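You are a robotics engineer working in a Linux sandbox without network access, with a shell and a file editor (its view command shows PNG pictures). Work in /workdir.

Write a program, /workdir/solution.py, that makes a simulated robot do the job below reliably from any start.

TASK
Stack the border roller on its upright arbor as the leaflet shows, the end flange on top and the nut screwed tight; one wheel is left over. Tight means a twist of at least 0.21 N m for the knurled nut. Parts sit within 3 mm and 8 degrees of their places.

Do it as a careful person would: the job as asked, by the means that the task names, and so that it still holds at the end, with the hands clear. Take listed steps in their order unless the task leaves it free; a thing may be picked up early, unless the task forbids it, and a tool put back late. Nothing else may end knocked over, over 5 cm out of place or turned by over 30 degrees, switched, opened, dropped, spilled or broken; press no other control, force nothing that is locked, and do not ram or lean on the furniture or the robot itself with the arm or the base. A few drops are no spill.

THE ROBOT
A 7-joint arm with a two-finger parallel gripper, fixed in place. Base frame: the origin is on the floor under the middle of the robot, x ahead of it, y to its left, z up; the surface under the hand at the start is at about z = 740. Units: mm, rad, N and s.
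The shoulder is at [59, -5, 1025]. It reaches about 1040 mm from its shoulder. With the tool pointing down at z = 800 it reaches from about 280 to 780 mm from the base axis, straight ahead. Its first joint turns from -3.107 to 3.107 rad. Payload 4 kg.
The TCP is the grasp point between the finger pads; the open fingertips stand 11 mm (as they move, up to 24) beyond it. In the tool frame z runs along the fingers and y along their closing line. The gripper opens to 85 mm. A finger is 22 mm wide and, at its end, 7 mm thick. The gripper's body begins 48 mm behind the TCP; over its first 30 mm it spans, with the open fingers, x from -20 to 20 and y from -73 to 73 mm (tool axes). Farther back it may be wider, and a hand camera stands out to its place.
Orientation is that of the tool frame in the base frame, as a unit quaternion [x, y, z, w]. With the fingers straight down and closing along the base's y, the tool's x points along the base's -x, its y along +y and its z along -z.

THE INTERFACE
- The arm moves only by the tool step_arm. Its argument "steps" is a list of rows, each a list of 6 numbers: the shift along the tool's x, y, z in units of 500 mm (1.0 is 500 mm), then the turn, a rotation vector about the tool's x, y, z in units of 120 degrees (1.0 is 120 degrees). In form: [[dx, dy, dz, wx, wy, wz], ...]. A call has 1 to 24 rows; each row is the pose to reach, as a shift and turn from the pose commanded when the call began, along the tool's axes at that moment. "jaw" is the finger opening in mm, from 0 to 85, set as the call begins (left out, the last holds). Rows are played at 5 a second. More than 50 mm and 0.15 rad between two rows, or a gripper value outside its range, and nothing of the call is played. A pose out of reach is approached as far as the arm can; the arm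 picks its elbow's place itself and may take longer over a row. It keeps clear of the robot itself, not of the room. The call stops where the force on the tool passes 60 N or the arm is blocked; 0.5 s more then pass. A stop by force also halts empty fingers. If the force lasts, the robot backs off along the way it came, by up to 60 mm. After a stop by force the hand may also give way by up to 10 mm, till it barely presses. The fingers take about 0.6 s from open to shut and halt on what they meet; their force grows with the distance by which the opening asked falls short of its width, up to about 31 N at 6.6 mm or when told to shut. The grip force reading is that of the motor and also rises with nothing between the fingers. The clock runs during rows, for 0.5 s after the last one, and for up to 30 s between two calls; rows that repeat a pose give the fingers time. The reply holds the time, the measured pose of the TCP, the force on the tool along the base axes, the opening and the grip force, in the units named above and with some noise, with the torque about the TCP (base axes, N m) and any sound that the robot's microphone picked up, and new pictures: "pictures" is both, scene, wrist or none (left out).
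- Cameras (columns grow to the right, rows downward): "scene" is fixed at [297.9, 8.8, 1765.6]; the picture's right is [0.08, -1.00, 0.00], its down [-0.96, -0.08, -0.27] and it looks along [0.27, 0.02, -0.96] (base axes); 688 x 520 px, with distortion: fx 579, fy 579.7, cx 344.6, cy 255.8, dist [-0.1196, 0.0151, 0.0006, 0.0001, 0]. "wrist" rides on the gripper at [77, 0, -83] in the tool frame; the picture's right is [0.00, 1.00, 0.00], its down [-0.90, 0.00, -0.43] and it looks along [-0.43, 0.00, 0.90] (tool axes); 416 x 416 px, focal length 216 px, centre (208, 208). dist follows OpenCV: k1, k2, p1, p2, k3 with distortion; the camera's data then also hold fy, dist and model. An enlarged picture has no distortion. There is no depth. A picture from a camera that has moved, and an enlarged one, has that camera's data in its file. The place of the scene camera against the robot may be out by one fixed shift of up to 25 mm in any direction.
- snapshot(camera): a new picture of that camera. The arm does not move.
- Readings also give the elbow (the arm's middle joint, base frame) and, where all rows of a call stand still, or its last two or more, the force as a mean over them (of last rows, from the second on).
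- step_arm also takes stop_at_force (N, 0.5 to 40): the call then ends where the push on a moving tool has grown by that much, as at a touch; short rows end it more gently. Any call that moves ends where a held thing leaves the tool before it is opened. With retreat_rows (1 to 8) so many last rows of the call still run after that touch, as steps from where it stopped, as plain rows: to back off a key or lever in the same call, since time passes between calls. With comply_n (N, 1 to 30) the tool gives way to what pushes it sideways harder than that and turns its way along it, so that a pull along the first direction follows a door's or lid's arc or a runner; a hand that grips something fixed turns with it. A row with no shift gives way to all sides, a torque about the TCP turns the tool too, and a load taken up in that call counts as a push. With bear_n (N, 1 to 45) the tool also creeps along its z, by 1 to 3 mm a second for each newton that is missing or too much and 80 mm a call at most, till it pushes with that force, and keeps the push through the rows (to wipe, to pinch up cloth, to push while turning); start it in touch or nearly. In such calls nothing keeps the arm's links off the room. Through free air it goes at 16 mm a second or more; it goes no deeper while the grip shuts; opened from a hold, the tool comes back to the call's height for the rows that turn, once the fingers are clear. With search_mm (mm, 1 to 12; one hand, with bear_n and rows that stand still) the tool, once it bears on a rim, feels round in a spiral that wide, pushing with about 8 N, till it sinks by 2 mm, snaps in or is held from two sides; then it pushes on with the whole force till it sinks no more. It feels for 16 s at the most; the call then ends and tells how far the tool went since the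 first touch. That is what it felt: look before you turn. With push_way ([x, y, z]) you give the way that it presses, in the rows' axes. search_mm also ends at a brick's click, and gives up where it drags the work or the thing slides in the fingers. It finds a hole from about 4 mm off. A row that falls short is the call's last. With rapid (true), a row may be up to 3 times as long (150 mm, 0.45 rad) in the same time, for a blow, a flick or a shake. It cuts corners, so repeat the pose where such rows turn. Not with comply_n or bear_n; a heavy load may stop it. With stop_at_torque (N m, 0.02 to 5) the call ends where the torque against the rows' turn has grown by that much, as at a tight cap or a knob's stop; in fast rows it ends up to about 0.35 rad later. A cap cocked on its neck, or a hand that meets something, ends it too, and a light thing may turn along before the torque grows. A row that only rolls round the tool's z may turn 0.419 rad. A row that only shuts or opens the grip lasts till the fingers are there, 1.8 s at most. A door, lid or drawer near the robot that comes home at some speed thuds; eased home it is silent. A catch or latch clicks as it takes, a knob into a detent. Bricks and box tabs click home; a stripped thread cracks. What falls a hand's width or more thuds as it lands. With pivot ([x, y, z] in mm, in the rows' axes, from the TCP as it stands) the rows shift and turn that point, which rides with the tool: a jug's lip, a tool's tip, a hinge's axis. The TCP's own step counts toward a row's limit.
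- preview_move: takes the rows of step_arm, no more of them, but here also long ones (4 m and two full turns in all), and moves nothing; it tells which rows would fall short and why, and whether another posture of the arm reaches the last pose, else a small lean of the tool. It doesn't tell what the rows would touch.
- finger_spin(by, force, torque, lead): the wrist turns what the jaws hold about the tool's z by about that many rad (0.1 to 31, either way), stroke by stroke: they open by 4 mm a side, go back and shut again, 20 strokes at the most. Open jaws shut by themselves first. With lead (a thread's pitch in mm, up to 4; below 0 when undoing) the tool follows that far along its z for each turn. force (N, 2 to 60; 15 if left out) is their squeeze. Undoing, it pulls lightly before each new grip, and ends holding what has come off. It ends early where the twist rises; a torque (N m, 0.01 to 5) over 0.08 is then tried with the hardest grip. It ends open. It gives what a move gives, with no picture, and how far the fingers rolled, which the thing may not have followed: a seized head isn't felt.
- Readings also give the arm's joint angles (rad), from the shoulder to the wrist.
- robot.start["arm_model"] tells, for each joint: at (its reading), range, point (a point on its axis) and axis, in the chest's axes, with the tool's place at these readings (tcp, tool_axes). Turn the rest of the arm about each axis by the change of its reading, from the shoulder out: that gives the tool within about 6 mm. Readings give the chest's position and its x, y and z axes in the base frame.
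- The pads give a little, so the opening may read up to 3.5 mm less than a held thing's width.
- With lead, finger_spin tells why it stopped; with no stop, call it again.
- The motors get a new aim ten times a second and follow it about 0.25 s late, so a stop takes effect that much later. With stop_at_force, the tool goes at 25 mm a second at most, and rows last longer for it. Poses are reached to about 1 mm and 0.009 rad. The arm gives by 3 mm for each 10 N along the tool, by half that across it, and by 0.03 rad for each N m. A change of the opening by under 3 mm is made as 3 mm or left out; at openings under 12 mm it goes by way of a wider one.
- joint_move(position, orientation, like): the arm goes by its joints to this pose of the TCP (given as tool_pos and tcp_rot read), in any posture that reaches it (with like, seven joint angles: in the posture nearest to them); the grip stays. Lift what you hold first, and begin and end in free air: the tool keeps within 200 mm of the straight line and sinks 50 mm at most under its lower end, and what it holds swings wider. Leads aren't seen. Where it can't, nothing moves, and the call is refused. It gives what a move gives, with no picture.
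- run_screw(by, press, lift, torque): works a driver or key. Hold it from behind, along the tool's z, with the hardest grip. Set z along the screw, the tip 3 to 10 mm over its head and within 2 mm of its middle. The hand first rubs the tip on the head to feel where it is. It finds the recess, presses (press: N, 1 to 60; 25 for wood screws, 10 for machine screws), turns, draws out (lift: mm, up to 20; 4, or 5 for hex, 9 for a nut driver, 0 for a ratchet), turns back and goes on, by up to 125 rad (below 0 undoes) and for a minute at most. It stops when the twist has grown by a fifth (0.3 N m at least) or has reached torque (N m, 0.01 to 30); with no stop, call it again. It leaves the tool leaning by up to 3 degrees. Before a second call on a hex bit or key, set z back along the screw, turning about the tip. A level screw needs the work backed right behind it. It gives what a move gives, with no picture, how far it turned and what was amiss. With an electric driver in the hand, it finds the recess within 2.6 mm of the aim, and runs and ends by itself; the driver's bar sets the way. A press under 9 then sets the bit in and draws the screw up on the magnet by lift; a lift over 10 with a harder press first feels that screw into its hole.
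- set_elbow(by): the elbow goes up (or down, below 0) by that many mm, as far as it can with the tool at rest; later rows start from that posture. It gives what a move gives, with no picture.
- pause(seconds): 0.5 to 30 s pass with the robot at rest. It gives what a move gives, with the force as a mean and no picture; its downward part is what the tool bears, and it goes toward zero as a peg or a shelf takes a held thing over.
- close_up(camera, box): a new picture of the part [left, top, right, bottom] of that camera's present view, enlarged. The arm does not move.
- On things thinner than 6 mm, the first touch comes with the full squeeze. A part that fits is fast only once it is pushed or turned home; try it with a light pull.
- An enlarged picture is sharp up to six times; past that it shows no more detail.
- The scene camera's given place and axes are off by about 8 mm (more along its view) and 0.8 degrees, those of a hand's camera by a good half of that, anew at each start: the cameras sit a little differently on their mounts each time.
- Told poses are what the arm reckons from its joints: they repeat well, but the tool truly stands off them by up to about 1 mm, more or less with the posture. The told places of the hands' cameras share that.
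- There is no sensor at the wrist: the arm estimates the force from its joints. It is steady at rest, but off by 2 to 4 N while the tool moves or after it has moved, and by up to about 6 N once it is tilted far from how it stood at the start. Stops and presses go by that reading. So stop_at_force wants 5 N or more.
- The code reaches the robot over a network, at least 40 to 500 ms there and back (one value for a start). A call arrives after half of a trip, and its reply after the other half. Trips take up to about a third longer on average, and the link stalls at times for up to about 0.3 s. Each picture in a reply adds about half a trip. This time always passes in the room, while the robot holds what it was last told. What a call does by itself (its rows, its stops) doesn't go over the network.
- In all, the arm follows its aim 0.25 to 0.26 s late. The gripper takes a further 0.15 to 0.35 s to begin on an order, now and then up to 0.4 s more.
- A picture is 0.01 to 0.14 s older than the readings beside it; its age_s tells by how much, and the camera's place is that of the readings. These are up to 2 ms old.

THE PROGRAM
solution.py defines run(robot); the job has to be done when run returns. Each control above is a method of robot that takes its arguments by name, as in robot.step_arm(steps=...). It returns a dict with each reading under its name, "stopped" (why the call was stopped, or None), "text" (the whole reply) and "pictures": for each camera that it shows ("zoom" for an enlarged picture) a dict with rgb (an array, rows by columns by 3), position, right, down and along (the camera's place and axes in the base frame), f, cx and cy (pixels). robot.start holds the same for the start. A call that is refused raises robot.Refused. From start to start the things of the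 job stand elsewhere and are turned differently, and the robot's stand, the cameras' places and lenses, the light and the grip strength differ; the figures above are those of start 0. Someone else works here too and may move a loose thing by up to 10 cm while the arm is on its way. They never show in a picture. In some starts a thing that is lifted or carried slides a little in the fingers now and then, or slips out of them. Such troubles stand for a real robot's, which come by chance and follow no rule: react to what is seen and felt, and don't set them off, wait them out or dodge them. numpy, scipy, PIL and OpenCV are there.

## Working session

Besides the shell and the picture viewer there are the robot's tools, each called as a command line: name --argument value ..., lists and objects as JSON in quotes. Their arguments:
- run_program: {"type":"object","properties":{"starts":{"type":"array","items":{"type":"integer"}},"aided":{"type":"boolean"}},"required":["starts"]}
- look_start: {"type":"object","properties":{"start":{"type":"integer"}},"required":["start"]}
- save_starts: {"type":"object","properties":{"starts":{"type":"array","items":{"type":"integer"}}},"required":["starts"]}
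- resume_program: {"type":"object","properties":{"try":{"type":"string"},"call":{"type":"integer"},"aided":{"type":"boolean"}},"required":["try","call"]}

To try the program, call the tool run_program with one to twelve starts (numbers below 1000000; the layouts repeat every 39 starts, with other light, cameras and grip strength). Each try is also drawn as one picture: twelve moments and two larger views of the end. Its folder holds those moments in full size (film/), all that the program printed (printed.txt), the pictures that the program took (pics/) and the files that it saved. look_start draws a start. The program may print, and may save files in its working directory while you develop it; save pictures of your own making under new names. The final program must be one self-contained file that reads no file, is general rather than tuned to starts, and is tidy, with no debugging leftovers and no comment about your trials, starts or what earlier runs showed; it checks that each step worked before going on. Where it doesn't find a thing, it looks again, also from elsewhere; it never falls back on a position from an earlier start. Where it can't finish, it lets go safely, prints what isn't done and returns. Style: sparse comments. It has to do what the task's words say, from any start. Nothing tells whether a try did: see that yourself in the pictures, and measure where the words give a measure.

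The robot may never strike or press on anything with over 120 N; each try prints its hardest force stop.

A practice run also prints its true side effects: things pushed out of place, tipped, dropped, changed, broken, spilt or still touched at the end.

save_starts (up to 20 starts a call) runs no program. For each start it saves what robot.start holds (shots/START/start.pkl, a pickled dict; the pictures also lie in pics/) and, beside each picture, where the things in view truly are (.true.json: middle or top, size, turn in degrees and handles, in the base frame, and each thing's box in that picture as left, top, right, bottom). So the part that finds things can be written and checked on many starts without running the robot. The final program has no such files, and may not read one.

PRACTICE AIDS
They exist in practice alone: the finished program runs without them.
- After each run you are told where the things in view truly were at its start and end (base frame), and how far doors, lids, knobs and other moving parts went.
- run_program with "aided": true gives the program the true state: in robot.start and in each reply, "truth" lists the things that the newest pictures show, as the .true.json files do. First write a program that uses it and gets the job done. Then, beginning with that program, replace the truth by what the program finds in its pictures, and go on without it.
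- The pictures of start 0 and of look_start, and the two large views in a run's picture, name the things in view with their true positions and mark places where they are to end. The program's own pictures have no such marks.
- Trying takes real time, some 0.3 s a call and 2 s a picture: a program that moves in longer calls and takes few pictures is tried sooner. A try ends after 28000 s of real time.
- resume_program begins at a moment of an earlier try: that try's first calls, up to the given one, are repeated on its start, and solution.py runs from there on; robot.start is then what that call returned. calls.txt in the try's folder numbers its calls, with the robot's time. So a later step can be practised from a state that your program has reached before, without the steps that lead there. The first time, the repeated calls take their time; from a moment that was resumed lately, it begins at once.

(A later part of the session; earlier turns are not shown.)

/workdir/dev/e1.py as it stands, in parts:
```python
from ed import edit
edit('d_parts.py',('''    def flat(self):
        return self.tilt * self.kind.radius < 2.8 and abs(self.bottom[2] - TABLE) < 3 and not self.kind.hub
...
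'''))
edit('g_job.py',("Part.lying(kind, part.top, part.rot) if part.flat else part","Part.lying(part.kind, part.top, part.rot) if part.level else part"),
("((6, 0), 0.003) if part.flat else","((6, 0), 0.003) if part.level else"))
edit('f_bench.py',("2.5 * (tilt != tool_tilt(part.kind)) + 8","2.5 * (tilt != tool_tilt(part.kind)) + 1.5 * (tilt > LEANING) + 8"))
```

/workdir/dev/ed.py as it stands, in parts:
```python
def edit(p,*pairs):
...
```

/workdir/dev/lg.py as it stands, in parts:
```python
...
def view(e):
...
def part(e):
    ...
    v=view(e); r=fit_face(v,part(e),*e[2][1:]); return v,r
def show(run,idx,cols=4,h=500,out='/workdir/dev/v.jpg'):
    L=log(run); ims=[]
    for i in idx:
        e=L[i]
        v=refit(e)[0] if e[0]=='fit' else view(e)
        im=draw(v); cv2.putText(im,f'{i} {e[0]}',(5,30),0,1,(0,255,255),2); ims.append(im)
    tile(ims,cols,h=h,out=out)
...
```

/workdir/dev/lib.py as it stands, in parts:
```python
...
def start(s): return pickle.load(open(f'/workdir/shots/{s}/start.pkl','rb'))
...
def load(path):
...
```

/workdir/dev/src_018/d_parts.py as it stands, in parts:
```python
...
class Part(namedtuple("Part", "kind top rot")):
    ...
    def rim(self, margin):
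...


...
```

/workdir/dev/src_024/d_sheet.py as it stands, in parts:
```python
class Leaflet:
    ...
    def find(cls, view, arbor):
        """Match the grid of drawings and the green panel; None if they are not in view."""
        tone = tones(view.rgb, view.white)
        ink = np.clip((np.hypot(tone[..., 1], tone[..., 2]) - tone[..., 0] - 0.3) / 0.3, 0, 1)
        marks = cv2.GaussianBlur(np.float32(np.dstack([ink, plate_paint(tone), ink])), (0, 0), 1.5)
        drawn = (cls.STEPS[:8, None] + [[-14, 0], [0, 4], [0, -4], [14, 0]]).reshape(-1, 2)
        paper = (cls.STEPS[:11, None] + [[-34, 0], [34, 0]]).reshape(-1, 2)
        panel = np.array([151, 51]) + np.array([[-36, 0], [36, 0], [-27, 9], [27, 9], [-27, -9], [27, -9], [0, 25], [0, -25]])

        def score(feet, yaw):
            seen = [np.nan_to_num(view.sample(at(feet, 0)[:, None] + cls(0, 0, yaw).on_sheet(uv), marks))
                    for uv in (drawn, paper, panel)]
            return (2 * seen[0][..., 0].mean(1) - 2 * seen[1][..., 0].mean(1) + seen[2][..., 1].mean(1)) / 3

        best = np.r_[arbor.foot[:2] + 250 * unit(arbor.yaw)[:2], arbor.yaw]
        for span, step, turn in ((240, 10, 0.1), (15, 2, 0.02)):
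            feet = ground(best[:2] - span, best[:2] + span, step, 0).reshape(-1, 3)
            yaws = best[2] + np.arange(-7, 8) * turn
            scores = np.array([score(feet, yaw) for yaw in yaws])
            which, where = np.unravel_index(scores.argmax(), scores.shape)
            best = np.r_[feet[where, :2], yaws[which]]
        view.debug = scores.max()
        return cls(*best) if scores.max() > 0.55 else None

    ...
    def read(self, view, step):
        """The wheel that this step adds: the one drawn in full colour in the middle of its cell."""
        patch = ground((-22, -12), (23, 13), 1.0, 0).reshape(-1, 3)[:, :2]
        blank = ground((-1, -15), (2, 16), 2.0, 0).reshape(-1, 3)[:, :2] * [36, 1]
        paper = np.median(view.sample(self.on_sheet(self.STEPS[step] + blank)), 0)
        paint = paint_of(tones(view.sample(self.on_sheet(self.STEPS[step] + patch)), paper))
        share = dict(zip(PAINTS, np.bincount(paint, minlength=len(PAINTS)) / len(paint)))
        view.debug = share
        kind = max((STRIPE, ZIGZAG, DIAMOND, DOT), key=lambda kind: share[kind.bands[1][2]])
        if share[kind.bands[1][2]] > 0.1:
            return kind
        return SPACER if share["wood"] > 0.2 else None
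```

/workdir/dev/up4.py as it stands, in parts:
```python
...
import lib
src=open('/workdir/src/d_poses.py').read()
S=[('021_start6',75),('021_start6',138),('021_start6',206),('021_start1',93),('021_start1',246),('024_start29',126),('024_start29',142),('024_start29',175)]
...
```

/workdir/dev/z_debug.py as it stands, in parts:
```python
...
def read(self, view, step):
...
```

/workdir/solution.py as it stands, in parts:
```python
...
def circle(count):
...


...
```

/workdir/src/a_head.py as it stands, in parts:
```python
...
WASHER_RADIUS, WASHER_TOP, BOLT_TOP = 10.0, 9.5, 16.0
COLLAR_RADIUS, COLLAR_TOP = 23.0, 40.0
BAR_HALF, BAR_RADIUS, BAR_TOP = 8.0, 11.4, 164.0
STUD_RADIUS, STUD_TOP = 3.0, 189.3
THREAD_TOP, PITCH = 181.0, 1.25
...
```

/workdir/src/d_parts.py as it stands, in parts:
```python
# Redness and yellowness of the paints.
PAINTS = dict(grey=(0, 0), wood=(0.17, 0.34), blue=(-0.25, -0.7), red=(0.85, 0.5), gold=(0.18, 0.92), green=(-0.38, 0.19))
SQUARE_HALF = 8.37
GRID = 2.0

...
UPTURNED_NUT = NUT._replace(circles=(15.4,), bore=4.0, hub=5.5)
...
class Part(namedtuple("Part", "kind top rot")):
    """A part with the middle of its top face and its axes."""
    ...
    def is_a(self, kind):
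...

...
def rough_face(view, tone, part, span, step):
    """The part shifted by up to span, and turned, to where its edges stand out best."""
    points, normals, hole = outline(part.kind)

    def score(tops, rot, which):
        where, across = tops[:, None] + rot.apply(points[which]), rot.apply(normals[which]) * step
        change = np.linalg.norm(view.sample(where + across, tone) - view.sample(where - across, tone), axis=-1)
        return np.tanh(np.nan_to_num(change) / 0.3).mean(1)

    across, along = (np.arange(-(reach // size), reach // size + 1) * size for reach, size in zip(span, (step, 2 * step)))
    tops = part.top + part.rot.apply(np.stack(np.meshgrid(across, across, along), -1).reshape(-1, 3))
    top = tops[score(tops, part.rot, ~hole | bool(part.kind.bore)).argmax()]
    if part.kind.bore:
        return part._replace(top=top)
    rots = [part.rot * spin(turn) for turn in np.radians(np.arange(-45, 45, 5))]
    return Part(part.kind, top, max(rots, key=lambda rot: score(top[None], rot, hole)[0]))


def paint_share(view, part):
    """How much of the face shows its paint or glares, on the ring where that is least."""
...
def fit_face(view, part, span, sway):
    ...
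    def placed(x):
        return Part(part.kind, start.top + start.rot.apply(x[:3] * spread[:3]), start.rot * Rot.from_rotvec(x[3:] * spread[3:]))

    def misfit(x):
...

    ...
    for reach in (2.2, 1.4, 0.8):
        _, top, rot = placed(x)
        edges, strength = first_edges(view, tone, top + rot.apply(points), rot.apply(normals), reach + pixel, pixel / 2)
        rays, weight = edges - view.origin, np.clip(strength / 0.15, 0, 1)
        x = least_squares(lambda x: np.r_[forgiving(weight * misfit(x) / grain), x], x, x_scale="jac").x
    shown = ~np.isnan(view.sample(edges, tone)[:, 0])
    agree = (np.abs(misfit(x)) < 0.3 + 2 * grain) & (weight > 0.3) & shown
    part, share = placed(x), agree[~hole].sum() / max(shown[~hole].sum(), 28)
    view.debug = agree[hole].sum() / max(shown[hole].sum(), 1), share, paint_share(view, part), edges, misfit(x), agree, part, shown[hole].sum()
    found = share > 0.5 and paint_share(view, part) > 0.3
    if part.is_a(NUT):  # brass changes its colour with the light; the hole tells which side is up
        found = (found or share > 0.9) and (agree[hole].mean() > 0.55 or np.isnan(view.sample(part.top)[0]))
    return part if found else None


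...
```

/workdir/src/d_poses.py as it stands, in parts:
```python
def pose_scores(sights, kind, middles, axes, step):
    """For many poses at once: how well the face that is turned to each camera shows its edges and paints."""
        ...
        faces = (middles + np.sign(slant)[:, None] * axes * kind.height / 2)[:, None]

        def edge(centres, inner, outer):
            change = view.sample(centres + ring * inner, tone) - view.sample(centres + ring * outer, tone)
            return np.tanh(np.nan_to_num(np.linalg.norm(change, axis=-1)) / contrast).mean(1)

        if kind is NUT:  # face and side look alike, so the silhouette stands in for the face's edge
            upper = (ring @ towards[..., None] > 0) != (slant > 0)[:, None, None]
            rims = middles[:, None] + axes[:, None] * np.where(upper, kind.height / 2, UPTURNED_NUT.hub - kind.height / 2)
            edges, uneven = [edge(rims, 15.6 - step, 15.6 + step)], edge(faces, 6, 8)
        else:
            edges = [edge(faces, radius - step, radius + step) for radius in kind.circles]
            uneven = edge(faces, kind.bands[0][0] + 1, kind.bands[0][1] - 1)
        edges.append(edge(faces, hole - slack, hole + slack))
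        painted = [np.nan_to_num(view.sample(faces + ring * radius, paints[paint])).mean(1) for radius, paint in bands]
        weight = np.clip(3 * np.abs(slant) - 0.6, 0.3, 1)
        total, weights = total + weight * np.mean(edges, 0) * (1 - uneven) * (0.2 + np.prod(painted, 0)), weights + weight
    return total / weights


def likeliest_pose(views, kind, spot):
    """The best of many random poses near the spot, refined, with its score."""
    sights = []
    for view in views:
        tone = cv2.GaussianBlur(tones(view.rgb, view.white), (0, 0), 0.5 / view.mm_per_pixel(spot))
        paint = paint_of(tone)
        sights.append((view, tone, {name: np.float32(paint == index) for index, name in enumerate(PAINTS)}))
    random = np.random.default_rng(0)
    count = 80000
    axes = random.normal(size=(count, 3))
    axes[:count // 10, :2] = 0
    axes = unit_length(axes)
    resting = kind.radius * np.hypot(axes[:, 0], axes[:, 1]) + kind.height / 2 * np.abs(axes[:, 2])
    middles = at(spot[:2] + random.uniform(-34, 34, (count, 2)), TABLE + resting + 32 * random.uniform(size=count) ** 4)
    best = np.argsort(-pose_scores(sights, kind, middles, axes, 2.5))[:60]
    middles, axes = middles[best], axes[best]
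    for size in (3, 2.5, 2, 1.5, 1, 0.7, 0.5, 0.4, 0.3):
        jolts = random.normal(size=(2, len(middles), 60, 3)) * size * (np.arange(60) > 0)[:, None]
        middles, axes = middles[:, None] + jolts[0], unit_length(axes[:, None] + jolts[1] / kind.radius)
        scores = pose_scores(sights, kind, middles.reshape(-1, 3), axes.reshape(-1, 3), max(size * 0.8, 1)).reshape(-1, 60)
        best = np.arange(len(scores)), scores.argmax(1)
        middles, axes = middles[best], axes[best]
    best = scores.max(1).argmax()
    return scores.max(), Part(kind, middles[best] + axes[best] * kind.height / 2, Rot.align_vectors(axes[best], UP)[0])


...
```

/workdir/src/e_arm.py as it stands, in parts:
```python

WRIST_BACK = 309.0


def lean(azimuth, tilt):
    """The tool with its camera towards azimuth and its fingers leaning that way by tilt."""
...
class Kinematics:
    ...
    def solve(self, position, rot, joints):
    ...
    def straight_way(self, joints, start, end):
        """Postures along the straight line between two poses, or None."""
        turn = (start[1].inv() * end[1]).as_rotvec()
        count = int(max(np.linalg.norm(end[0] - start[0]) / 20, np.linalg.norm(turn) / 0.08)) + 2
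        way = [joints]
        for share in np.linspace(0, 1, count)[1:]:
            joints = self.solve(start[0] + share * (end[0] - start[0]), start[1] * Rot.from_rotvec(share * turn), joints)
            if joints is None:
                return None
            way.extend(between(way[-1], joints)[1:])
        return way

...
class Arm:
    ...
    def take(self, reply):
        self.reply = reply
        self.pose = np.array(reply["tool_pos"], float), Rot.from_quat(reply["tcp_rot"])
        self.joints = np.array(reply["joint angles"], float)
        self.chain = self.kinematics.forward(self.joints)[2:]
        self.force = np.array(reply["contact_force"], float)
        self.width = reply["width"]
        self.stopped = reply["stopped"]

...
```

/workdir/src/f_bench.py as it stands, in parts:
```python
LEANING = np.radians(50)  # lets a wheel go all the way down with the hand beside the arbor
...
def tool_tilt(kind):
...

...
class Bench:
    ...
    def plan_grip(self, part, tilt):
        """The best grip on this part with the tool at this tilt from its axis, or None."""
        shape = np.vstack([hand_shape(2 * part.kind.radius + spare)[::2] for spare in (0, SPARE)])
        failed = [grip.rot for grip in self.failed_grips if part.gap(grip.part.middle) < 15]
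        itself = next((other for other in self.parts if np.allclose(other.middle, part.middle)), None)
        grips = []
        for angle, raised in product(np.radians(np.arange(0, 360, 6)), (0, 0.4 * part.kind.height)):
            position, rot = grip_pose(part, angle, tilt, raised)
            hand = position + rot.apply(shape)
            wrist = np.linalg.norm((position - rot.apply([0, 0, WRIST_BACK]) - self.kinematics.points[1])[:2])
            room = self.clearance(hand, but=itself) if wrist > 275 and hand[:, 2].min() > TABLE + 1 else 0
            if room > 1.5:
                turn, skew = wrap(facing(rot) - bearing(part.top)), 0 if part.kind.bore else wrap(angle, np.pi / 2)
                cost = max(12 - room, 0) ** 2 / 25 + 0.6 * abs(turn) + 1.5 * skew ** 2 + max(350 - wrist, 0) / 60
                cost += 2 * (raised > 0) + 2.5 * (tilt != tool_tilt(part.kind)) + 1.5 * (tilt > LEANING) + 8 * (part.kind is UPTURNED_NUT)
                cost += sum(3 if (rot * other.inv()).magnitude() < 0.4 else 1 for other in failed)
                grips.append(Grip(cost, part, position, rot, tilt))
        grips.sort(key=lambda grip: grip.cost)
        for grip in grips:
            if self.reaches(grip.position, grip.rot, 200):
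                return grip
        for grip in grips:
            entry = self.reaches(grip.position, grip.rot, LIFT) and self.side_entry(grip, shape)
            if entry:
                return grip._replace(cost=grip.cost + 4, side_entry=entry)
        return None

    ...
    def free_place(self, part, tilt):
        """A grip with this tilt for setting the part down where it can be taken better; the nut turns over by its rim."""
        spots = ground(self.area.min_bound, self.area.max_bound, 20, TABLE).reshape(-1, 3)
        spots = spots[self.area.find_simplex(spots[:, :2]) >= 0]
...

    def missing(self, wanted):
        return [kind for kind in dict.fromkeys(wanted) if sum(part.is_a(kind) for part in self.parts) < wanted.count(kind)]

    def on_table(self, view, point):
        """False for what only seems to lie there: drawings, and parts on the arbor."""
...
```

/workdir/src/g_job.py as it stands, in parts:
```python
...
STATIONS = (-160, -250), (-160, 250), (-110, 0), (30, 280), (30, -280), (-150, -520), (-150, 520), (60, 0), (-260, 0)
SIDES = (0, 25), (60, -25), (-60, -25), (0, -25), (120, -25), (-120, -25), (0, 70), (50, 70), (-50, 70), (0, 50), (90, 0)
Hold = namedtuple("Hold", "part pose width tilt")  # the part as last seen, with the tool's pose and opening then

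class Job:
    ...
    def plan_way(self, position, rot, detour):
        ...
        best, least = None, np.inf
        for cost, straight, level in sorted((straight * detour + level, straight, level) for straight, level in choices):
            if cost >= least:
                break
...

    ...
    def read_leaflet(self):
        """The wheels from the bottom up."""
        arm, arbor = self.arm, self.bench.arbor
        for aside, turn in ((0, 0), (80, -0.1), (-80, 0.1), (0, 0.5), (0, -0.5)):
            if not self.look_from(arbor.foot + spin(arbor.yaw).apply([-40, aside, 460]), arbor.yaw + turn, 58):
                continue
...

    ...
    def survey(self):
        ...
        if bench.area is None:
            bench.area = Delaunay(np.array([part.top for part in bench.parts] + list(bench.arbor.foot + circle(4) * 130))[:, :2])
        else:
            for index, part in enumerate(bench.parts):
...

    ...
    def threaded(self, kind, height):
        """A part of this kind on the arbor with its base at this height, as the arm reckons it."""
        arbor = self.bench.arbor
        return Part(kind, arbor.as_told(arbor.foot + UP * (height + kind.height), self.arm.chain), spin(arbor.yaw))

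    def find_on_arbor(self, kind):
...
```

```bash
cd /workdir && cp -r src src_027 && cp dev/z_debug.py dev/z_debug_027.py && cat dev/ed.py && cat > /tmp/tidy.py <<'EOF'
import sys; sys.path.insert(0, '/workdir/dev')
from ed import edit
edit('d_parts.py',
('''    view.debug = agree[hole].sum() / max(shown[hole].sum(), 1), share, paint_share(view, part), edges, misfit(x), agree, part, shown[hole].sum()
''', ''),
('''PAINTS = dict(grey=(0, 0), wood=(0.17, 0.34), blue=(-0.25, -0.7), red=(0.85, 0.5), gold=(0.18, 0.92), green=(-0.38, 0.19))
''', '''PAINTS = dict(grey=(0, 0), wood=(0.17, 0.34), blue=(-0.25, -0.7), red=(0.85, 0.5), gold=(0.18, 0.92),
              green=(-0.38, 0.19))
'''),
('''    across, along = (np.arange(-(reach // size), reach // size + 1) * size for reach, size in zip(span, (step, 2 * step)))
''', '''    across, along = (np.arange(-(reach // size), reach // size + 1) * size
                     for reach, size in zip(span, (step, 2 * step)))
'''),
('''        return Part(part.kind, start.top + start.rot.apply(x[:3] * spread[:3]), start.rot * Rot.from_rotvec(x[3:] * spread[3:]))
''', '''        shift, turn = np.split(x * spread, 2)
        return Part(part.kind, start.top + start.rot.apply(shift), start.rot * Rot.from_rotvec(turn))
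'''))
edit('d_poses.py',
('''            rims = middles[:, None] + axes[:, None] * np.where(upper, kind.height / 2, UPTURNED_NUT.hub - kind.height / 2)
''', '''            rise = np.where(upper, kind.height / 2, UPTURNED_NUT.hub - kind.height / 2)
            rims = middles[:, None] + axes[:, None] * rise
'''),
('''        total, weights = total + weight * np.mean(edges, 0) * (1 - uneven) * (0.2 + np.prod(painted, 0)), weights + weight
''', '''        total = total + weight * np.mean(edges, 0) * (1 - uneven) * (0.2 + np.prod(painted, 0))
        weights = weights + weight
'''),
('''        scores = pose_scores(sights, kind, middles.reshape(-1, 3), axes.reshape(-1, 3), max(size * 0.8, 1)).reshape(-1, 60)
''', '''        step = max(size * 0.8, 1)
        scores = pose_scores(sights, kind, middles.reshape(-1, 3), axes.reshape(-1, 3), step).reshape(-1, 60)
'''))
edit('d_sheet.py',
('''        view.debug = scores.max()
''', ''),
('''        view.debug = share
''', ''),
('''        panel = np.array([151, 51]) + np.array([[-36, 0], [36, 0], [-27, 9], [27, 9], [-27, -9], [27, -9], [0, 25], [0, -25]])
''', '''        panel = np.array([[-36, 0], [36, 0], [-27, 9], [27, 9], [-27, -9], [27, -9], [0, 25], [0, -25]]) + [151, 51]
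'''))
edit('e_arm.py',
('''            joints = self.solve(start[0] + share * (end[0] - start[0]), start[1] * Rot.from_rotvec(share * turn), joints)
''', '''            position, rot = start[0] + share * (end[0] - start[0]), start[1] * Rot.from_rotvec(share * turn)
            joints = self.solve(position, rot, joints)
'''),
('''
WRIST_BACK = 309.0
''', '''

WRIST_BACK = 309.0
'''))
edit('f_bench.py',
('''                cost += 2 * (raised > 0) + 2.5 * (tilt != tool_tilt(part.kind)) + 1.5 * (tilt > LEANING) + 8 * (part.kind is UPTURNED_NUT)
''', '''                cost += 2 * (raised > 0) + 2.5 * (tilt != tool_tilt(part.kind)) + 1.5 * (tilt > LEANING)
                cost += 8 * (part.kind is UPTURNED_NUT)
'''),
('''        """A grip with this tilt for setting the part down where it can be taken better; the nut turns over by its rim."""
''', '''        """A grip that sets the part down where it can be taken better; an upturned nut is stood on its rim."""
'''),
('''        return [kind for kind in dict.fromkeys(wanted) if sum(part.is_a(kind) for part in self.parts) < wanted.count(kind)]
''', '''        return [kind for kind in dict.fromkeys(wanted)
                if sum(part.is_a(kind) for part in self.parts) < wanted.count(kind)]
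'''))
edit('g_job.py',
('''SIDES = (0, 25), (60, -25), (-60, -25), (0, -25), (120, -25), (-120, -25), (0, 70), (50, 70), (-50, 70), (0, 50), (90, 0)
''', '''SIDES = ((0, 25), (60, -25), (-60, -25), (0, -25), (120, -25), (-120, -25), (0, 70), (50, 70), (-50, 70), (0, 50),
         (90, 0))
'''),
('''        for cost, straight, level in sorted((straight * detour + level, straight, level) for straight, level in choices):
''', '''        for cost, straight, level in sorted((straight * detour + z, straight, z) for straight, z in choices):
'''),
('''            bench.area = Delaunay(np.array([part.top for part in bench.parts] + list(bench.arbor.foot + circle(4) * 130))[:, :2])
''', '''            corners = [part.top for part in bench.parts] + list(bench.arbor.foot + circle(4) * 130)
            bench.area = Delaunay(np.array(corners)[:, :2])
'''))
EOF
python /tmp/tidy.py && ./build.sh && awk 'length>120{print FILENAME": "FNR": "length}' solution.py; grep -n -i "debug\|open(\|trace\|pickle" solution.py
cat > /tmp/flakes.py <<'EOF'
import ast, re, builtins, symtable
src = open('/workdir/solution.py').read(); tree = ast.parse(src)
names = [n.id for n in ast.walk(tree) if isinstance(n, ast.Name) and isinstance(n.ctx, ast.Load)]
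attrs = [n.attr for n in ast.walk(tree) if isinstance(n, ast.Attribute) and isinstance(n.ctx, ast.Load)]
top = symtable.symtable(src, 's', 'exec')
defined = {s.get_name() for s in top.get_symbols() if s.is_assigned() or s.is_imported() or s.is_namespace()}
print('unused top:', [d for d in defined if d not in names])
def walk(t):
    for s in t.get_symbols():
        if s.is_global() and s.is_referenced() and s.get_name() not in defined and not hasattr(builtins, s.get_name()): print('undefined', s.get_name(), t.get_name())
    for c in t.get_children(): walk(c)
walk(top)
for c in tree.body:
    if isinstance(c, ast.ClassDef):
        print(c.name, [f.name for f in c.body if isinstance(f, ast.FunctionDef) and f.name not in attrs and not f.name.startswith('__')], end='; ')
print()
print('attrs set never read:', {n.attr for n in ast.walk(tree) if isinstance(n, ast.Attribute) and isinstance(n.ctx, ast.Store)} - set(attrs))
for f in ast.walk(tree):
    if isinstance(f, ast.FunctionDef):
        loads = {n.id for n in ast.walk(f) if isinstance(n, ast.Name) and isinstance(n.ctx, ast.Load)}
        stores = {n.id for n in ast.walk(f) if isinstance(n, ast.Name) and isinstance(n.ctx, ast.Store)} | {a.arg for a in f.args.args}
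        u = stores - loads - {'_', 'self', 'cls'}
        if u: print(f.name, u)
EOF
python /tmp/flakes.py
```

```text
def edit(p,*pairs):
    p='/workdir/src/'+p; s=open(p).read()
    for a,b in pairs:
        assert s.count(a)==1,a
        s=s.replace(a,b)
    open(p,'w').write(s)
1428 solution.py
unused top: ['COLLAR_RADIUS', 'BAR_HALF', 'run']
Trouble []; Lost []; View []; Arbor []; Part []; Leaflet []; Kinematics []; Arm []; Bench []; Job []; 
attrs set never read: {'reply', 'force'}
find_on_arbor {'arm'}
```

```bash
cd /workdir && cat > /tmp/tidy2.py <<'EOF'
import sys; sys.path.insert(0, '/workdir/dev')
from ed import edit
edit('a_head.py',
('''COLLAR_RADIUS, COLLAR_TOP = 23.0, 40.0
BAR_HALF, BAR_RADIUS, BAR_TOP = 8.0, 11.4, 164.0
''', '''COLLAR_TOP = 40.0
BAR_RADIUS, BAR_TOP = 11.4, 164.0
'''))
edit('e_arm.py',
('''        self.reply = reply
''', ''),
('''        self.force = np.array(reply["contact_force"], float)
''', ''))
edit('g_job.py',
('''        arm, arbor = self.arm, self.bench.arbor
        for turn in (0, 0.6, -0.6):
''', '''        arbor = self.bench.arbor
        for turn in (0, 0.6, -0.6):
'''))
EOF
python /tmp/tidy2.py && ./build.sh && python /tmp/flakes.py && python -m py_compile solution.py && sed -n 70,200p dev/z_debug.py; python - <<'EOF'
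import re
s=open('/workdir/solution.py').read().split('\n')
for i,l in enumerate(s):
    if re.match(r'(def |class |@)',l) and not s[i-1].startswith('@') and not (s[i-1]=='' and s[i-2]=='' and s[i-3]!=''): print('spacing',i+1,l)
    if '#' in l: print(i+1,l[l.index('#'):])
EOF
```

```text
1426 solution.py
unused top: ['run']
Trouble []; Lost []; View []; Arbor []; Part []; Leaflet []; Kinematics []; Arm []; Bench []; Job []; 
attrs set never read: set()
def init(self, robot):
    JOB.append(self); _init(self, robot)
Job.__init__ = init
_run = run
def run(robot):
    try:
        _run(robot)
        if 'EXTRA' in globals(): EXTRA(robot, JOB[0])
    except Exception:
        print(traceback.format_exc()[-900:]); say(traceback.format_exc())
    pickle.dump(LOG, open('log.pkl', 'wb'))
_swing = Arm.swing
def swing(self, way):
    say('  swing to', way[-1], len(way))
    r = _swing(self, way)
    if not r: say('  REFUSED')
    return r
Arm.swing = swing
18 # The arbor; heights are above the table.
264 # Redness and yellowness of the paints.
270 # bands: (inner radius, outer radius, paint) on the top face; circles: its edges; bore: None for a square hole;
271 # hub: how far the hole's mouth stands above that face.
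450 # brass changes its colour with the light; the hole tells which side is up
485 # as grey as the table, but even, and with a shadow around it
522 # face and side look alike, so the silhouette stands in for the face's edge
846 # lets a wheel go all the way down with the hand beside the arbor
982 # the part as last seen, with the tool's pose and opening then
994 # Moving
1014 # parts are carried low
1056 # Looking
1194 # Holding
1311 # Stacking
```

run_program --starts '[52,53,54,55,56,57,58,59,60,61,62,63]' --aided false

```text
start 52: the program ran to its end; ended at 886 s after 423 calls; force stops 0; side effects: none; picture: runs/028_start52/film.png
truly, at the start (base frame, mm): stripe wheel middle [480.0, -62.0, 746.0], turned -18.0 degrees; zigzag wheel middle [583.0, 130.0, 751.0], turned 47.0 degrees; spacer wheel middle [540.0, -199.0, 746.0], turned -79.0 degrees; diamond wheel middle [434.0, 66.0, 755.0], turned 65.0 degrees; spacer wheel middle [454.0, 263.0, 746.0], turned 151.0 degrees; zigzag wheel middle [427.0, -281.0, 751.0], turned -121.0 degrees; stripe wheel middle [740.0, 61.0, 746.0], turned -147.0 degrees; end flange middle [656.0, -128.0, 745.0], turned -41.0 degrees; knurled nut middle [675.0, -304.0, 747.0], turned -108.0 degrees
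truly, at the end (base frame, mm): stripe wheel middle [600.0, 0.0, 896.0], turned -92.0 degrees; zigzag wheel middle [600.0, 0.0, 804.0], turned 90.0 degrees; diamond wheel middle [600.0, 0.0, 841.0], turned 0.0 degrees; zigzag wheel middle [600.0, 0.0, 879.0], turned -2.0 degrees; stripe wheel middle [600.0, 0.0, 786.0], turned -89.0 degrees; end flange middle [600.0, 0.0, 908.0], turned -49.0 degrees; knurled nut middle [600.0, 0.0, 920.0], turned 148.0 degrees; dot wheel middle [560.0, 225.0, 751.0], turned -85.0 degrees; leaflet middle [907.0, -40.0, 873.0], turned -92.0 degrees

start 53: the program ran to its end; ended at 828 s after 350 calls; force stops 0; side effects: none; picture: runs/028_start53/film.png
truly, at the start (base frame, mm): stripe wheel middle [485.0, 32.0, 746.0], turned -104.0 degrees; zigzag wheel middle [710.0, 326.0, 751.0], turned 161.0 degrees; spacer wheel middle [748.0, -44.0, 746.0], turned 110.0 degrees; diamond wheel middle [406.0, 190.0, 755.0], turned 109.0 degrees; spacer wheel middle [522.0, 469.0, 746.0], turned 59.0 degrees; zigzag wheel middle [577.0, -128.0, 751.0], turned 148.0 degrees; stripe wheel middle [690.0, 229.0, 746.0], turned -31.0 degrees; end flange middle [692.0, 114.0, 745.0], turned 39.0 degrees; knurled nut middle [458.0, -299.0, 747.0], turned 62.0 degrees
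truly, at the end (base frame, mm): stripe wheel middle [600.0, 100.0, 896.0], turned 178.0 degrees; zigzag wheel middle [600.0, 100.0, 804.0], turned -180.0 degrees; diamond wheel middle [600.0, 100.0, 841.0], turned 0.0 degrees; zigzag wheel middle [600.0, 100.0, 879.0], turned 178.0 degrees; stripe wheel middle [600.0, 100.0, 786.0], turned 0.0 degrees; end flange middle [600.0, 100.0, 908.0], turned 49.0 degrees; knurled nut middle [600.0, 100.0, 920.0], turned 36.0 degrees; leaflet middle [869.0, 230.0, 873.0], turned -90.0 degrees; dot wheel middle [560.0, 325.0, 751.0], turned -85.0 degrees

start 54: the program ran to its end; ended at 915 s after 414 calls; force stops 0; side effects: none; picture: runs/028_start54/film.png
truly, at the start (base frame, mm): stripe wheel middle [447.0, 79.0, 746.0], turned -35.0 degrees; zigzag wheel middle [787.0, 382.0, 751.0], turned 12.0 degrees; spacer wheel middle [740.0, -59.0, 746.0], turned 3.0 degrees; diamond wheel middle [492.0, 209.0, 755.0], turned 86.0 degrees; spacer wheel middle [663.0, 474.0, 746.0], turned -96.0 degrees; zigzag wheel middle [687.0, -136.0, 751.0], turned 30.0 degrees; stripe wheel middle [631.0, 288.0, 746.0], turned 35.0 degrees; end flange middle [731.0, 62.0, 745.0], turned 58.0 degrees; knurled nut middle [596.0, 41.0, 747.0], turned 174.0 degrees
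truly, at the end (base frame, mm): stripe wheel middle [650.0, 150.0, 896.0], turned -92.0 degrees; zigzag wheel middle [650.0, 150.0, 804.0], turned -1.0 degrees; diamond wheel middle [650.0, 150.0, 842.0], turned 89.0 degrees; zigzag wheel middle [650.0, 150.0, 879.0], turned -1.0 degrees; stripe wheel middle [650.0, 150.0, 786.0], turned -1.0 degrees; end flange middle [650.0, 150.0, 908.0], turned -27.0 degrees; knurled nut middle [650.0, 150.0, 920.0], turned 118.0 degrees; leaflet middle [915.0, 66.0, 873.0], turned -95.0 degrees; dot wheel middle [610.0, 375.0, 751.0], turned -85.0 degrees

start 55: the program ran to its end; ended at 1027 s after 495 calls; force stops 0; side effects: none; picture: runs/028_start55/film.png
truly, at the start (base frame, mm): stripe wheel middle [530.0, -95.0, 746.0], turned -125.0 degrees; zigzag wheel middle [757.0, 220.0, 751.0], turned -7.0 degrees; spacer wheel middle [566.0, -277.0, 746.0], turned -52.0 degrees; diamond wheel middle [585.0, 90.0, 755.0], turned 26.0 degrees; spacer wheel middle [694.0, 309.0, 746.0], turned -61.0 degrees; zigzag wheel middle [642.0, -202.0, 751.0], turned 180.0 degrees; stripe wheel middle [758.0, 82.0, 746.0], turned -28.0 degrees; end flange middle [775.0, -328.0, 745.0], turned 83.0 degrees; knurled nut middle [533.0, 0.0, 747.0], turned -44.0 degrees
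truly, at the end (base frame, mm): stripe wheel middle [650.0, -50.0, 896.0], turned 178.0 degrees; zigzag wheel middle [650.0, -50.0, 879.0], turned -2.0 degrees; diamond wheel middle [650.0, -50.0, 841.0], turned -1.0 degrees; zigzag wheel middle [650.0, -50.0, 804.0], turned 179.0 degrees; stripe wheel middle [650.0, -51.0, 786.0], turned -1.0 degrees; end flange middle [649.0, -50.0, 908.0], turned 89.0 degrees; knurled nut middle [650.0, -50.0, 920.0], turned -116.0 degrees; dot wheel middle [610.0, 175.0, 751.0], turned -85.0 degrees; leaflet middle [977.0, -24.0, 873.0], turned -97.0 degrees

start 56: the program ran to its end; ended at 683 s after 332 calls; force stops 0; side effects: none; picture: runs/028_start56/film.png
truly, at the start (base frame, mm): stripe wheel middle [487.0, -76.0, 746.0], turned 120.0 degrees; zigzag wheel middle [657.0, 255.0, 751.0], turned 98.0 degrees; spacer wheel middle [733.0, -179.0, 746.0], turned -61.0 degrees; diamond wheel middle [750.0, 36.0, 755.0], turned -96.0 degrees; spacer wheel middle [445.0, 308.0, 746.0], turned 10.0 degrees; zigzag wheel middle [591.0, -253.0, 751.0], turned 71.0 degrees; stripe wheel middle [665.0, 81.0, 746.0], turned 114.0 degrees; end flange middle [539.0, 46.0, 745.0], turned 57.0 degrees; knurled nut middle [393.0, -257.0, 747.0], turned 180.0 degrees
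truly, at the end (base frame, mm): stripe wheel middle [650.0, -50.0, 896.0], turned 178.0 degrees; zigzag wheel middle [650.0, -50.0, 879.0], turned 88.0 degrees; diamond wheel middle [650.0, -50.0, 842.0], turned -90.0 degrees; zigzag wheel middle [650.0, -51.0, 804.0], turned 90.0 degrees; stripe wheel middle [650.0, -50.0, 786.0], turned 89.0 degrees; end flange middle [650.0, -50.0, 908.0], turned 97.0 degrees; knurled nut middle [650.0, -50.0, 920.0], turned 119.0 degrees; leaflet middle [947.0, -123.0, 873.0], turned -92.0 degrees; dot wheel middle [610.0, 175.0, 751.0], turned -85.0 degrees

start 57: the program ran to its end; ended at 780 s after 299 calls; force stops 0; side effects: none; picture: runs/028_start57/film.png
truly, at the start (base frame, mm): stripe wheel middle [700.0, -51.0, 746.0], turned -75.0 degrees; zigzag wheel middle [617.0, 123.0, 751.0], turned 108.0 degrees; spacer wheel middle [574.0, -363.0, 746.0], turned 6.0 degrees; diamond wheel middle [487.0, 127.0, 755.0], turned 173.0 degrees; spacer wheel middle [467.0, 322.0, 746.0], turned 46.0 degrees; zigzag wheel middle [485.0, -263.0, 751.0], turned -77.0 degrees; stripe wheel middle [711.0, 147.0, 746.0], turned 166.0 degrees; end flange middle [471.0, 6.0, 745.0], turned -11.0 degrees; knurled nut middle [653.0, -141.0, 747.0], turned 56.0 degrees
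truly, at the end (base frame, mm): stripe wheel middle [600.0, 0.0, 896.0], turned 178.0 degrees; zigzag wheel middle [600.0, 0.0, 879.0], turned 88.0 degrees; diamond wheel middle [600.0, 0.0, 842.0], turned 89.0 degrees; zigzag wheel middle [600.0, 0.0, 804.0], turned -91.0 degrees; stripe wheel middle [600.0, 0.0, 786.0], turned -179.0 degrees; end flange middle [600.0, 0.0, 908.0], turned -72.0 degrees; knurled nut middle [600.0, 0.0, 920.0], turned 27.0 degrees; leaflet middle [879.0, 25.0, 873.0], turned -90.0 degrees; dot wheel middle [560.0, 225.0, 751.0], turned -85.0 degrees

start 58: the program ran to its end; ended at 790 s after 362 calls; force stops 0; side effects: none; picture: runs/028_start58/film.png
truly, at the start (base frame, mm): stripe wheel middle [486.0, -18.0, 746.0], turned 52.0 degrees; zigzag wheel middle [746.0, 198.0, 751.0], turned -135.0 degrees; spacer wheel middle [698.0, -290.0, 746.0], turned -30.0 degrees; diamond wheel middle [554.0, 116.0, 755.0], turned -106.0 degrees; spacer wheel middle [611.0, 346.0, 746.0], turned -76.0 degrees; zigzag wheel middle [512.0, -255.0, 751.0], turned -28.0 degrees; stripe wheel middle [707.0, 10.0, 746.0], turned 119.0 degrees; end flange middle [701.0, -84.0, 745.0], turned -122.0 degrees; knurled nut middle [671.0, -407.0, 747.0], turned -81.0 degrees
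truly, at the end (base frame, mm): stripe wheel middle [600.0, 0.0, 786.0], turned 0.0 degrees; zigzag wheel middle [600.0, 0.0, 804.0], turned -180.0 degrees; spacer wheel middle [600.0, 0.0, 862.0], turned -1.0 degrees; diamond wheel middle [600.0, 0.0, 842.0], turned -91.0 degrees; spacer wheel middle [600.0, 0.0, 821.0], turned -89.0 degrees; zigzag wheel middle [600.0, 0.0, 879.0], turned -2.0 degrees; stripe wheel middle [600.0, 0.0, 896.0], turned 177.0 degrees; end flange middle [600.0, 0.0, 908.0], turned -179.0 degrees; knurled nut middle [600.0, 0.0, 920.0], turned -112.0 degrees; dot wheel middle [560.0, 225.0, 751.0], turned -85.0 degrees; leaflet middle [922.0, -41.0, 873.0], turned -94.0 degrees

start 59: the program ran to its end; ended at 1292 s after 672 calls; force stops 0; side effects: none; picture: runs/028_start59/film.png
truly, at the start (base frame, mm): stripe wheel middle [191.0, -546.0, 746.0], turned -39.0 degrees; zigzag wheel middle [547.0, -551.0, 751.0], turned 168.0 degrees; spacer wheel middle [116.0, -714.0, 746.0], turned -171.0 degrees; diamond wheel middle [266.0, -342.0, 755.0], turned -41.0 degrees; spacer wheel middle [644.0, -325.0, 746.0], turned -22.0 degrees; zigzag wheel middle [31.0, -568.0, 751.0], turned -164.0 degrees; stripe wheel middle [441.0, -468.0, 746.0], turned -5.0 degrees; end flange middle [271.0, -503.0, 745.0], turned 100.0 degrees; knurled nut middle [118.0, -504.0, 747.0], turned -175.0 degrees; dot wheel middle [484.0, -378.0, 751.0], turned -130.0 degrees
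truly, at the end (base frame, mm): stripe wheel middle [354.0, -566.0, 786.0], turned -46.0 degrees; zigzag wheel middle [354.0, -566.0, 879.0], turned 133.0 degrees; diamond wheel middle [353.0, -566.0, 842.0], turned 45.0 degrees; zigzag wheel middle [353.0, -566.0, 804.0], turned -134.0 degrees; stripe wheel middle [354.0, -566.0, 896.0], turned 43.0 degrees; end flange middle [353.0, -566.0, 908.0], turned 88.0 degrees; knurled nut middle [354.0, -566.0, 920.0], turned 16.0 degrees; dot wheel middle [484.0, -378.0, 751.0], turned -130.0 degrees; leaflet middle [591.0, -763.0, 873.0], turned -141.0 degrees

start 60: the program ran to its end; ended at 900 s after 440 calls; force stops 0; side effects: none; picture: runs/028_start60/film.png
truly, at the start (base frame, mm): stripe wheel middle [518.0, -115.0, 746.0], turned -147.0 degrees; zigzag wheel middle [665.0, 188.0, 751.0], turned 110.0 degrees; spacer wheel middle [681.0, -251.0, 746.0], turned -78.0 degrees; diamond wheel middle [480.0, 18.0, 755.0], turned 141.0 degrees; spacer wheel middle [624.0, 377.0, 746.0], turned 16.0 degrees; zigzag wheel middle [433.0, -221.0, 751.0], turned 109.0 degrees; stripe wheel middle [751.0, -21.0, 746.0], turned 37.0 degrees; end flange middle [608.0, -149.0, 745.0], turned -152.0 degrees; knurled nut middle [484.0, -373.0, 747.0], turned -150.0 degrees
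truly, at the end (base frame, mm): stripe wheel middle [600.0, 0.0, 896.0], turned 178.0 degrees; zigzag wheel middle [600.0, 0.0, 804.0], turned 91.0 degrees; spacer wheel middle [600.0, 0.0, 862.0], turned -91.0 degrees; diamond wheel middle [600.0, 0.0, 842.0], turned 179.0 degrees; spacer wheel middle [600.0, 0.0, 821.0], turned 1.0 degrees; zigzag wheel middle [600.0, 0.0, 879.0], turned 89.0 degrees; stripe wheel middle [600.0, 0.0, 786.0], turned -1.0 degrees; end flange middle [600.0, -1.0, 908.0], turned 110.0 degrees; knurled nut middle [600.0, 0.0, 920.0], turned -154.0 degrees; dot wheel middle [560.0, 225.0, 751.0], turned -85.0 degrees; leaflet middle [925.0, -20.0, 873.0], turned -94.0 degrees

start 61: the program ran to its end; ended at 641 s after 294 calls; force stops 0; side effects: none; picture: runs/028_start61/film.png
truly, at the start (base frame, mm): stripe wheel middle [622.0, -127.0, 746.0], turned 156.0 degrees; zigzag wheel middle [747.0, 227.0, 751.0], turned 125.0 degrees; spacer wheel middle [742.0, -322.0, 746.0], turned -19.0 degrees; diamond wheel middle [522.0, 119.0, 755.0], turned 51.0 degrees; spacer wheel middle [457.0, 210.0, 746.0], turned 91.0 degrees; zigzag wheel middle [421.0, -291.0, 751.0], turned 119.0 degrees; stripe wheel middle [687.0, 110.0, 746.0], turned 126.0 degrees; end flange middle [585.0, -281.0, 745.0], turned 67.0 degrees; knurled nut middle [478.0, -41.0, 747.0], turned 108.0 degrees
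truly, at the end (base frame, mm): stripe wheel middle [600.0, 0.0, 896.0], turned 178.0 degrees; zigzag wheel middle [600.0, 0.0, 804.0], turned 89.0 degrees; diamond wheel middle [600.0, 0.0, 842.0], turned 90.0 degrees; zigzag wheel middle [600.0, 0.0, 879.0], turned 88.0 degrees; stripe wheel middle [600.0, 0.0, 786.0], turned 89.0 degrees; end flange middle [600.0, 0.0, 908.0], turned 88.0 degrees; knurled nut middle [600.0, 0.0, 920.0], turned 62.0 degrees; dot wheel middle [560.0, 225.0, 751.0], turned -85.0 degrees; leaflet middle [919.0, 70.0, 873.0], turned -91.0 degrees

start 62: the program ran to its end; ended at 647 s after 296 calls; force stops 0; side effects: none; picture: runs/028_start62/film.png
truly, at the start (base frame, mm): stripe wheel middle [584.0, -113.0, 746.0], turned -9.0 degrees; zigzag wheel middle [790.0, 258.0, 751.0], turned -116.0 degrees; spacer wheel middle [747.0, -227.0, 746.0], turned -99.0 degrees; diamond wheel middle [544.0, 21.0, 755.0], turned 88.0 degrees; spacer wheel middle [581.0, 299.0, 746.0], turned 17.0 degrees; zigzag wheel middle [623.0, -257.0, 751.0], turned -103.0 degrees; stripe wheel middle [702.0, 204.0, 746.0], turned 17.0 degrees; end flange middle [770.0, -75.0, 745.0], turned -4.0 degrees; knurled nut middle [699.0, -164.0, 747.0], turned -38.0 degrees
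truly, at the end (base frame, mm): stripe wheel middle [650.0, 0.0, 896.0], turned -2.0 degrees; zigzag wheel middle [650.0, 0.0, 879.0], turned -91.0 degrees; spacer wheel middle [650.0, 0.0, 821.0], turned -90.0 degrees; diamond wheel middle [650.0, 0.0, 842.0], turned 0.0 degrees; spacer wheel middle [650.0, 0.0, 862.0], turned -1.0 degrees; zigzag wheel middle [650.0, 0.0, 804.0], turned -89.0 degrees; stripe wheel middle [650.0, 0.0, 786.0], turned 1.0 degrees; end flange middle [650.0, 0.0, 908.0], turned -29.0 degrees; knurled nut middle [650.0, 0.0, 920.0], turned -73.0 degrees; leaflet middle [955.0, 28.0, 873.0], turned -85.0 degrees; dot wheel middle [610.0, 225.0, 751.0], turned -85.0 degrees

start 63: the program ran to its end; ended at 786 s after 318 calls; force stops 0; side effects: none; picture: runs/028_start63/film.png
truly, at the start (base frame, mm): stripe wheel middle [624.0, -48.0, 746.0], turned 22.0 degrees; zigzag wheel middle [748.0, 285.0, 751.0], turned 178.0 degrees; spacer wheel middle [737.0, -216.0, 746.0], turned -38.0 degrees; diamond wheel middle [570.0, 112.0, 755.0], turned 60.0 degrees; spacer wheel middle [783.0, 423.0, 746.0], turned 30.0 degrees; zigzag wheel middle [639.0, -289.0, 751.0], turned -139.0 degrees; stripe wheel middle [767.0, 131.0, 746.0], turned -122.0 degrees; end flange middle [662.0, -161.0, 745.0], turned -169.0 degrees; knurled nut middle [586.0, -169.0, 747.0], turned 139.0 degrees
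truly, at the end (base frame, mm): stripe wheel middle [700.0, 50.0, 786.0], turned 0.0 degrees; zigzag wheel middle [700.0, 50.0, 804.0], turned -180.0 degrees; diamond wheel middle [700.0, 50.0, 842.0], turned 90.0 degrees; zigzag wheel middle [700.0, 50.0, 879.0], turned -92.0 degrees; stripe wheel middle [700.0, 50.0, 896.0], turned -93.0 degrees; end flange middle [700.0, 49.0, 908.0], turned -162.0 degrees; knurled nut middle [700.0, 50.0, 920.0], turned 105.0 degrees; leaflet middle [951.0, -39.0, 873.0], turned -88.0 degrees; dot wheel middle [660.0, 275.0, 751.0], turned -85.0 degrees
```

```bash
cd /workdir && for d in runs/028_start*; do echo "$d: $(cat $d/printed.txt | head -5 | tr '\n' '|')  slips=$(grep -c 'left the tool' $d/calls.txt)"; done; ls runs/028_start52; head -5 runs/028_start52/calls.txt | cut -c1-200; tail -14 runs/028_start52/calls.txt | cut -c1-260
```

```text
runs/028_start52:   slips=0
runs/028_start53:   slips=0
runs/028_start54:   slips=0
runs/028_start55:   slips=0
runs/028_start56:   slips=0
runs/028_start57:   slips=0
runs/028_start58:   slips=0
runs/028_start59:   slips=0
runs/028_start60:   slips=0
runs/028_start61:   slips=0
runs/028_start62:   slips=0
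runs/028_start63:   slips=0
calls.txt
film
film.png
pics
printed.txt
solution.py
1 9.6 s joint_move
2 9.6 s snapshot
3 10.4 s close_up
4 15.1 s joint_move
5 15.1 s snapshot
410 725.7 s close_up
411 730.9 s step_arm
412 780.8 s finger_spin
413 780.8 s close_up
414 786.0 s step_arm
415 835.9 s finger_spin
416 835.9 s close_up
417 841.0 s step_arm
418 859.3 s finger_spin
419 859.4 s close_up
420 871.4 s finger_spin
421 883.1 s finger_spin
422 884.3 s step_arm
423 886.5 s step_arm
```

View /workdir/runs/028_start59/film.png

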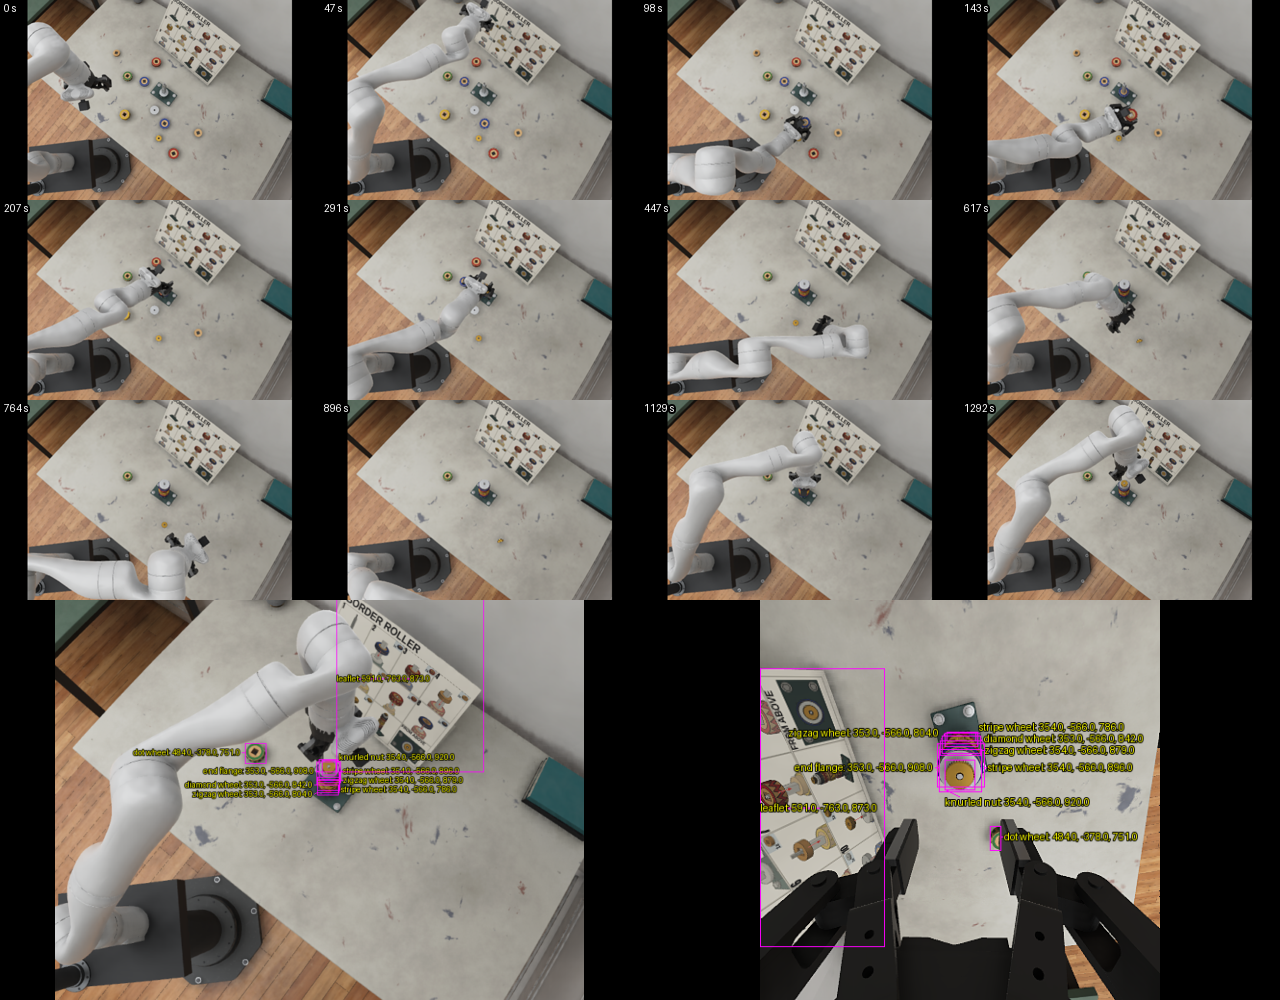

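```bash
cd /workdir && ls runs/028_start59/pics | wc -l; ls runs/028_start59/pics | head -8; f=$(ls runs/028_start59/pics/*.json | sed -n 5p); cat $f | cut -c1-600; cmp solution.py runs/028_start59/solution.py && echo same
```

```text
546
000_scene.json
000_scene.png
000_wrist.json
000_wrist.png
003_wrist.json
003_wrist.png
004_zoom.json
004_zoom.png
{"position": [328.4, -545.5, 1200.6], "right": [-0.705, -0.7092, -0.0029], "down": [-0.5972, 0.5958, -0.537], "along": [0.3826, -0.3768, -0.8436], "f": 216.0, "cx": 208.0, "cy": 208.0, "age_s": 0.049}
same
```

```bash
cd /workdir && cat > dev/events.py <<'EOF'
import sys, glob, json, os, numpy as np
for d in sorted(glob.glob(f'runs/{sys.argv[1]}_start*')):
    calls = [l.split() for l in open(d + '/calls.txt')]
    pics = sorted((int(os.path.basename(f).split('_')[0]), os.path.basename(f)[:-5], json.load(open(f))) for f in glob.glob(d + '/pics/*.json') if 'scene' not in f)
    out = []; last = None; prev_high = True; first = True; lowseen = False
    for n, name, j in pics:
        z = j['position'][2]; high = abs(z - 1200) < 12
        if high and not prev_high:
            out.append(f"{last}->{name}@{calls[n-2][1]}")
        prev_high = high
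        if not high: last = name + f"(z{z:.0f})"
    print(d[-7:], len(out) - 1, out[1:])
EOF
python dev/events.py 028
```

```text
start52 2 ['314_zoom(z907)->319_zoom@528.7', '353_zoom(z867)->361_zoom@603.5']
start53 2 ['044_zoom(z1098)->049_zoom@98.9', '290_zoom(z847)->303_zoom@569.8']
start54 3 ['046_zoom(z1097)->051_zoom@98.0', '300_zoom(z922)->306_zoom@546.9', '385_zoom(z891)->391_zoom@692.2']
start55 6 ['043_zoom(z1098)->047_zoom@82.4', '277_zoom(z876)->285_zoom@465.4', '342_zoom(z1088)->348_zoom@583.6', '376_zoom(z953)->383_zoom@664.3', '450_zoom(z851)->459_zoom@783.4', '483_zoom(z890)->488_zoom@966.5']
start56 2 ['045_zoom(z1098)->049_zoom@80.7', '152_zoom(z952)->160_zoom@264.4']
start57 1 ['042_zoom(z1098)->047_zoom@105.8']
start58 2 ['041_zoom(z1098)->045_zoom@89.5', '217_zoom(z876)->230_zoom@403.0']
start59 9 ['043_zoom(z1098)->047_zoom@79.9', '314_zoom(z851)->324_zoom@499.4', '355_zoom(z878)->365_zoom@576.6', '396_zoom(z879)->413_zoom@655.9', '460_zoom(z890)->465_zoom@747.3', '515_zoom(z853)->526_zoom@853.5', '556_zoom(z878)->572_zoom@938.5', '620_zoom(z895)->625_zoom@1034.0', '656_zoom(z848)->665_zoom@1264.5']
start60 4 ['041_zoom(z1097)->045_zoom@83.2', '192_zoom(z922)->201_zoom@341.3', '344_zoom(z1087)->348_zoom@574.1', '413_zoom(z891)->418_zoom@682.8']
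start61 1 ['041_zoom(z1098)->045_zoom@81.8']
start62 1 ['044_zoom(z1099)->048_zoom@86.5']
start63 1 ['046_zoom(z1097)->050_zoom@109.1']
```

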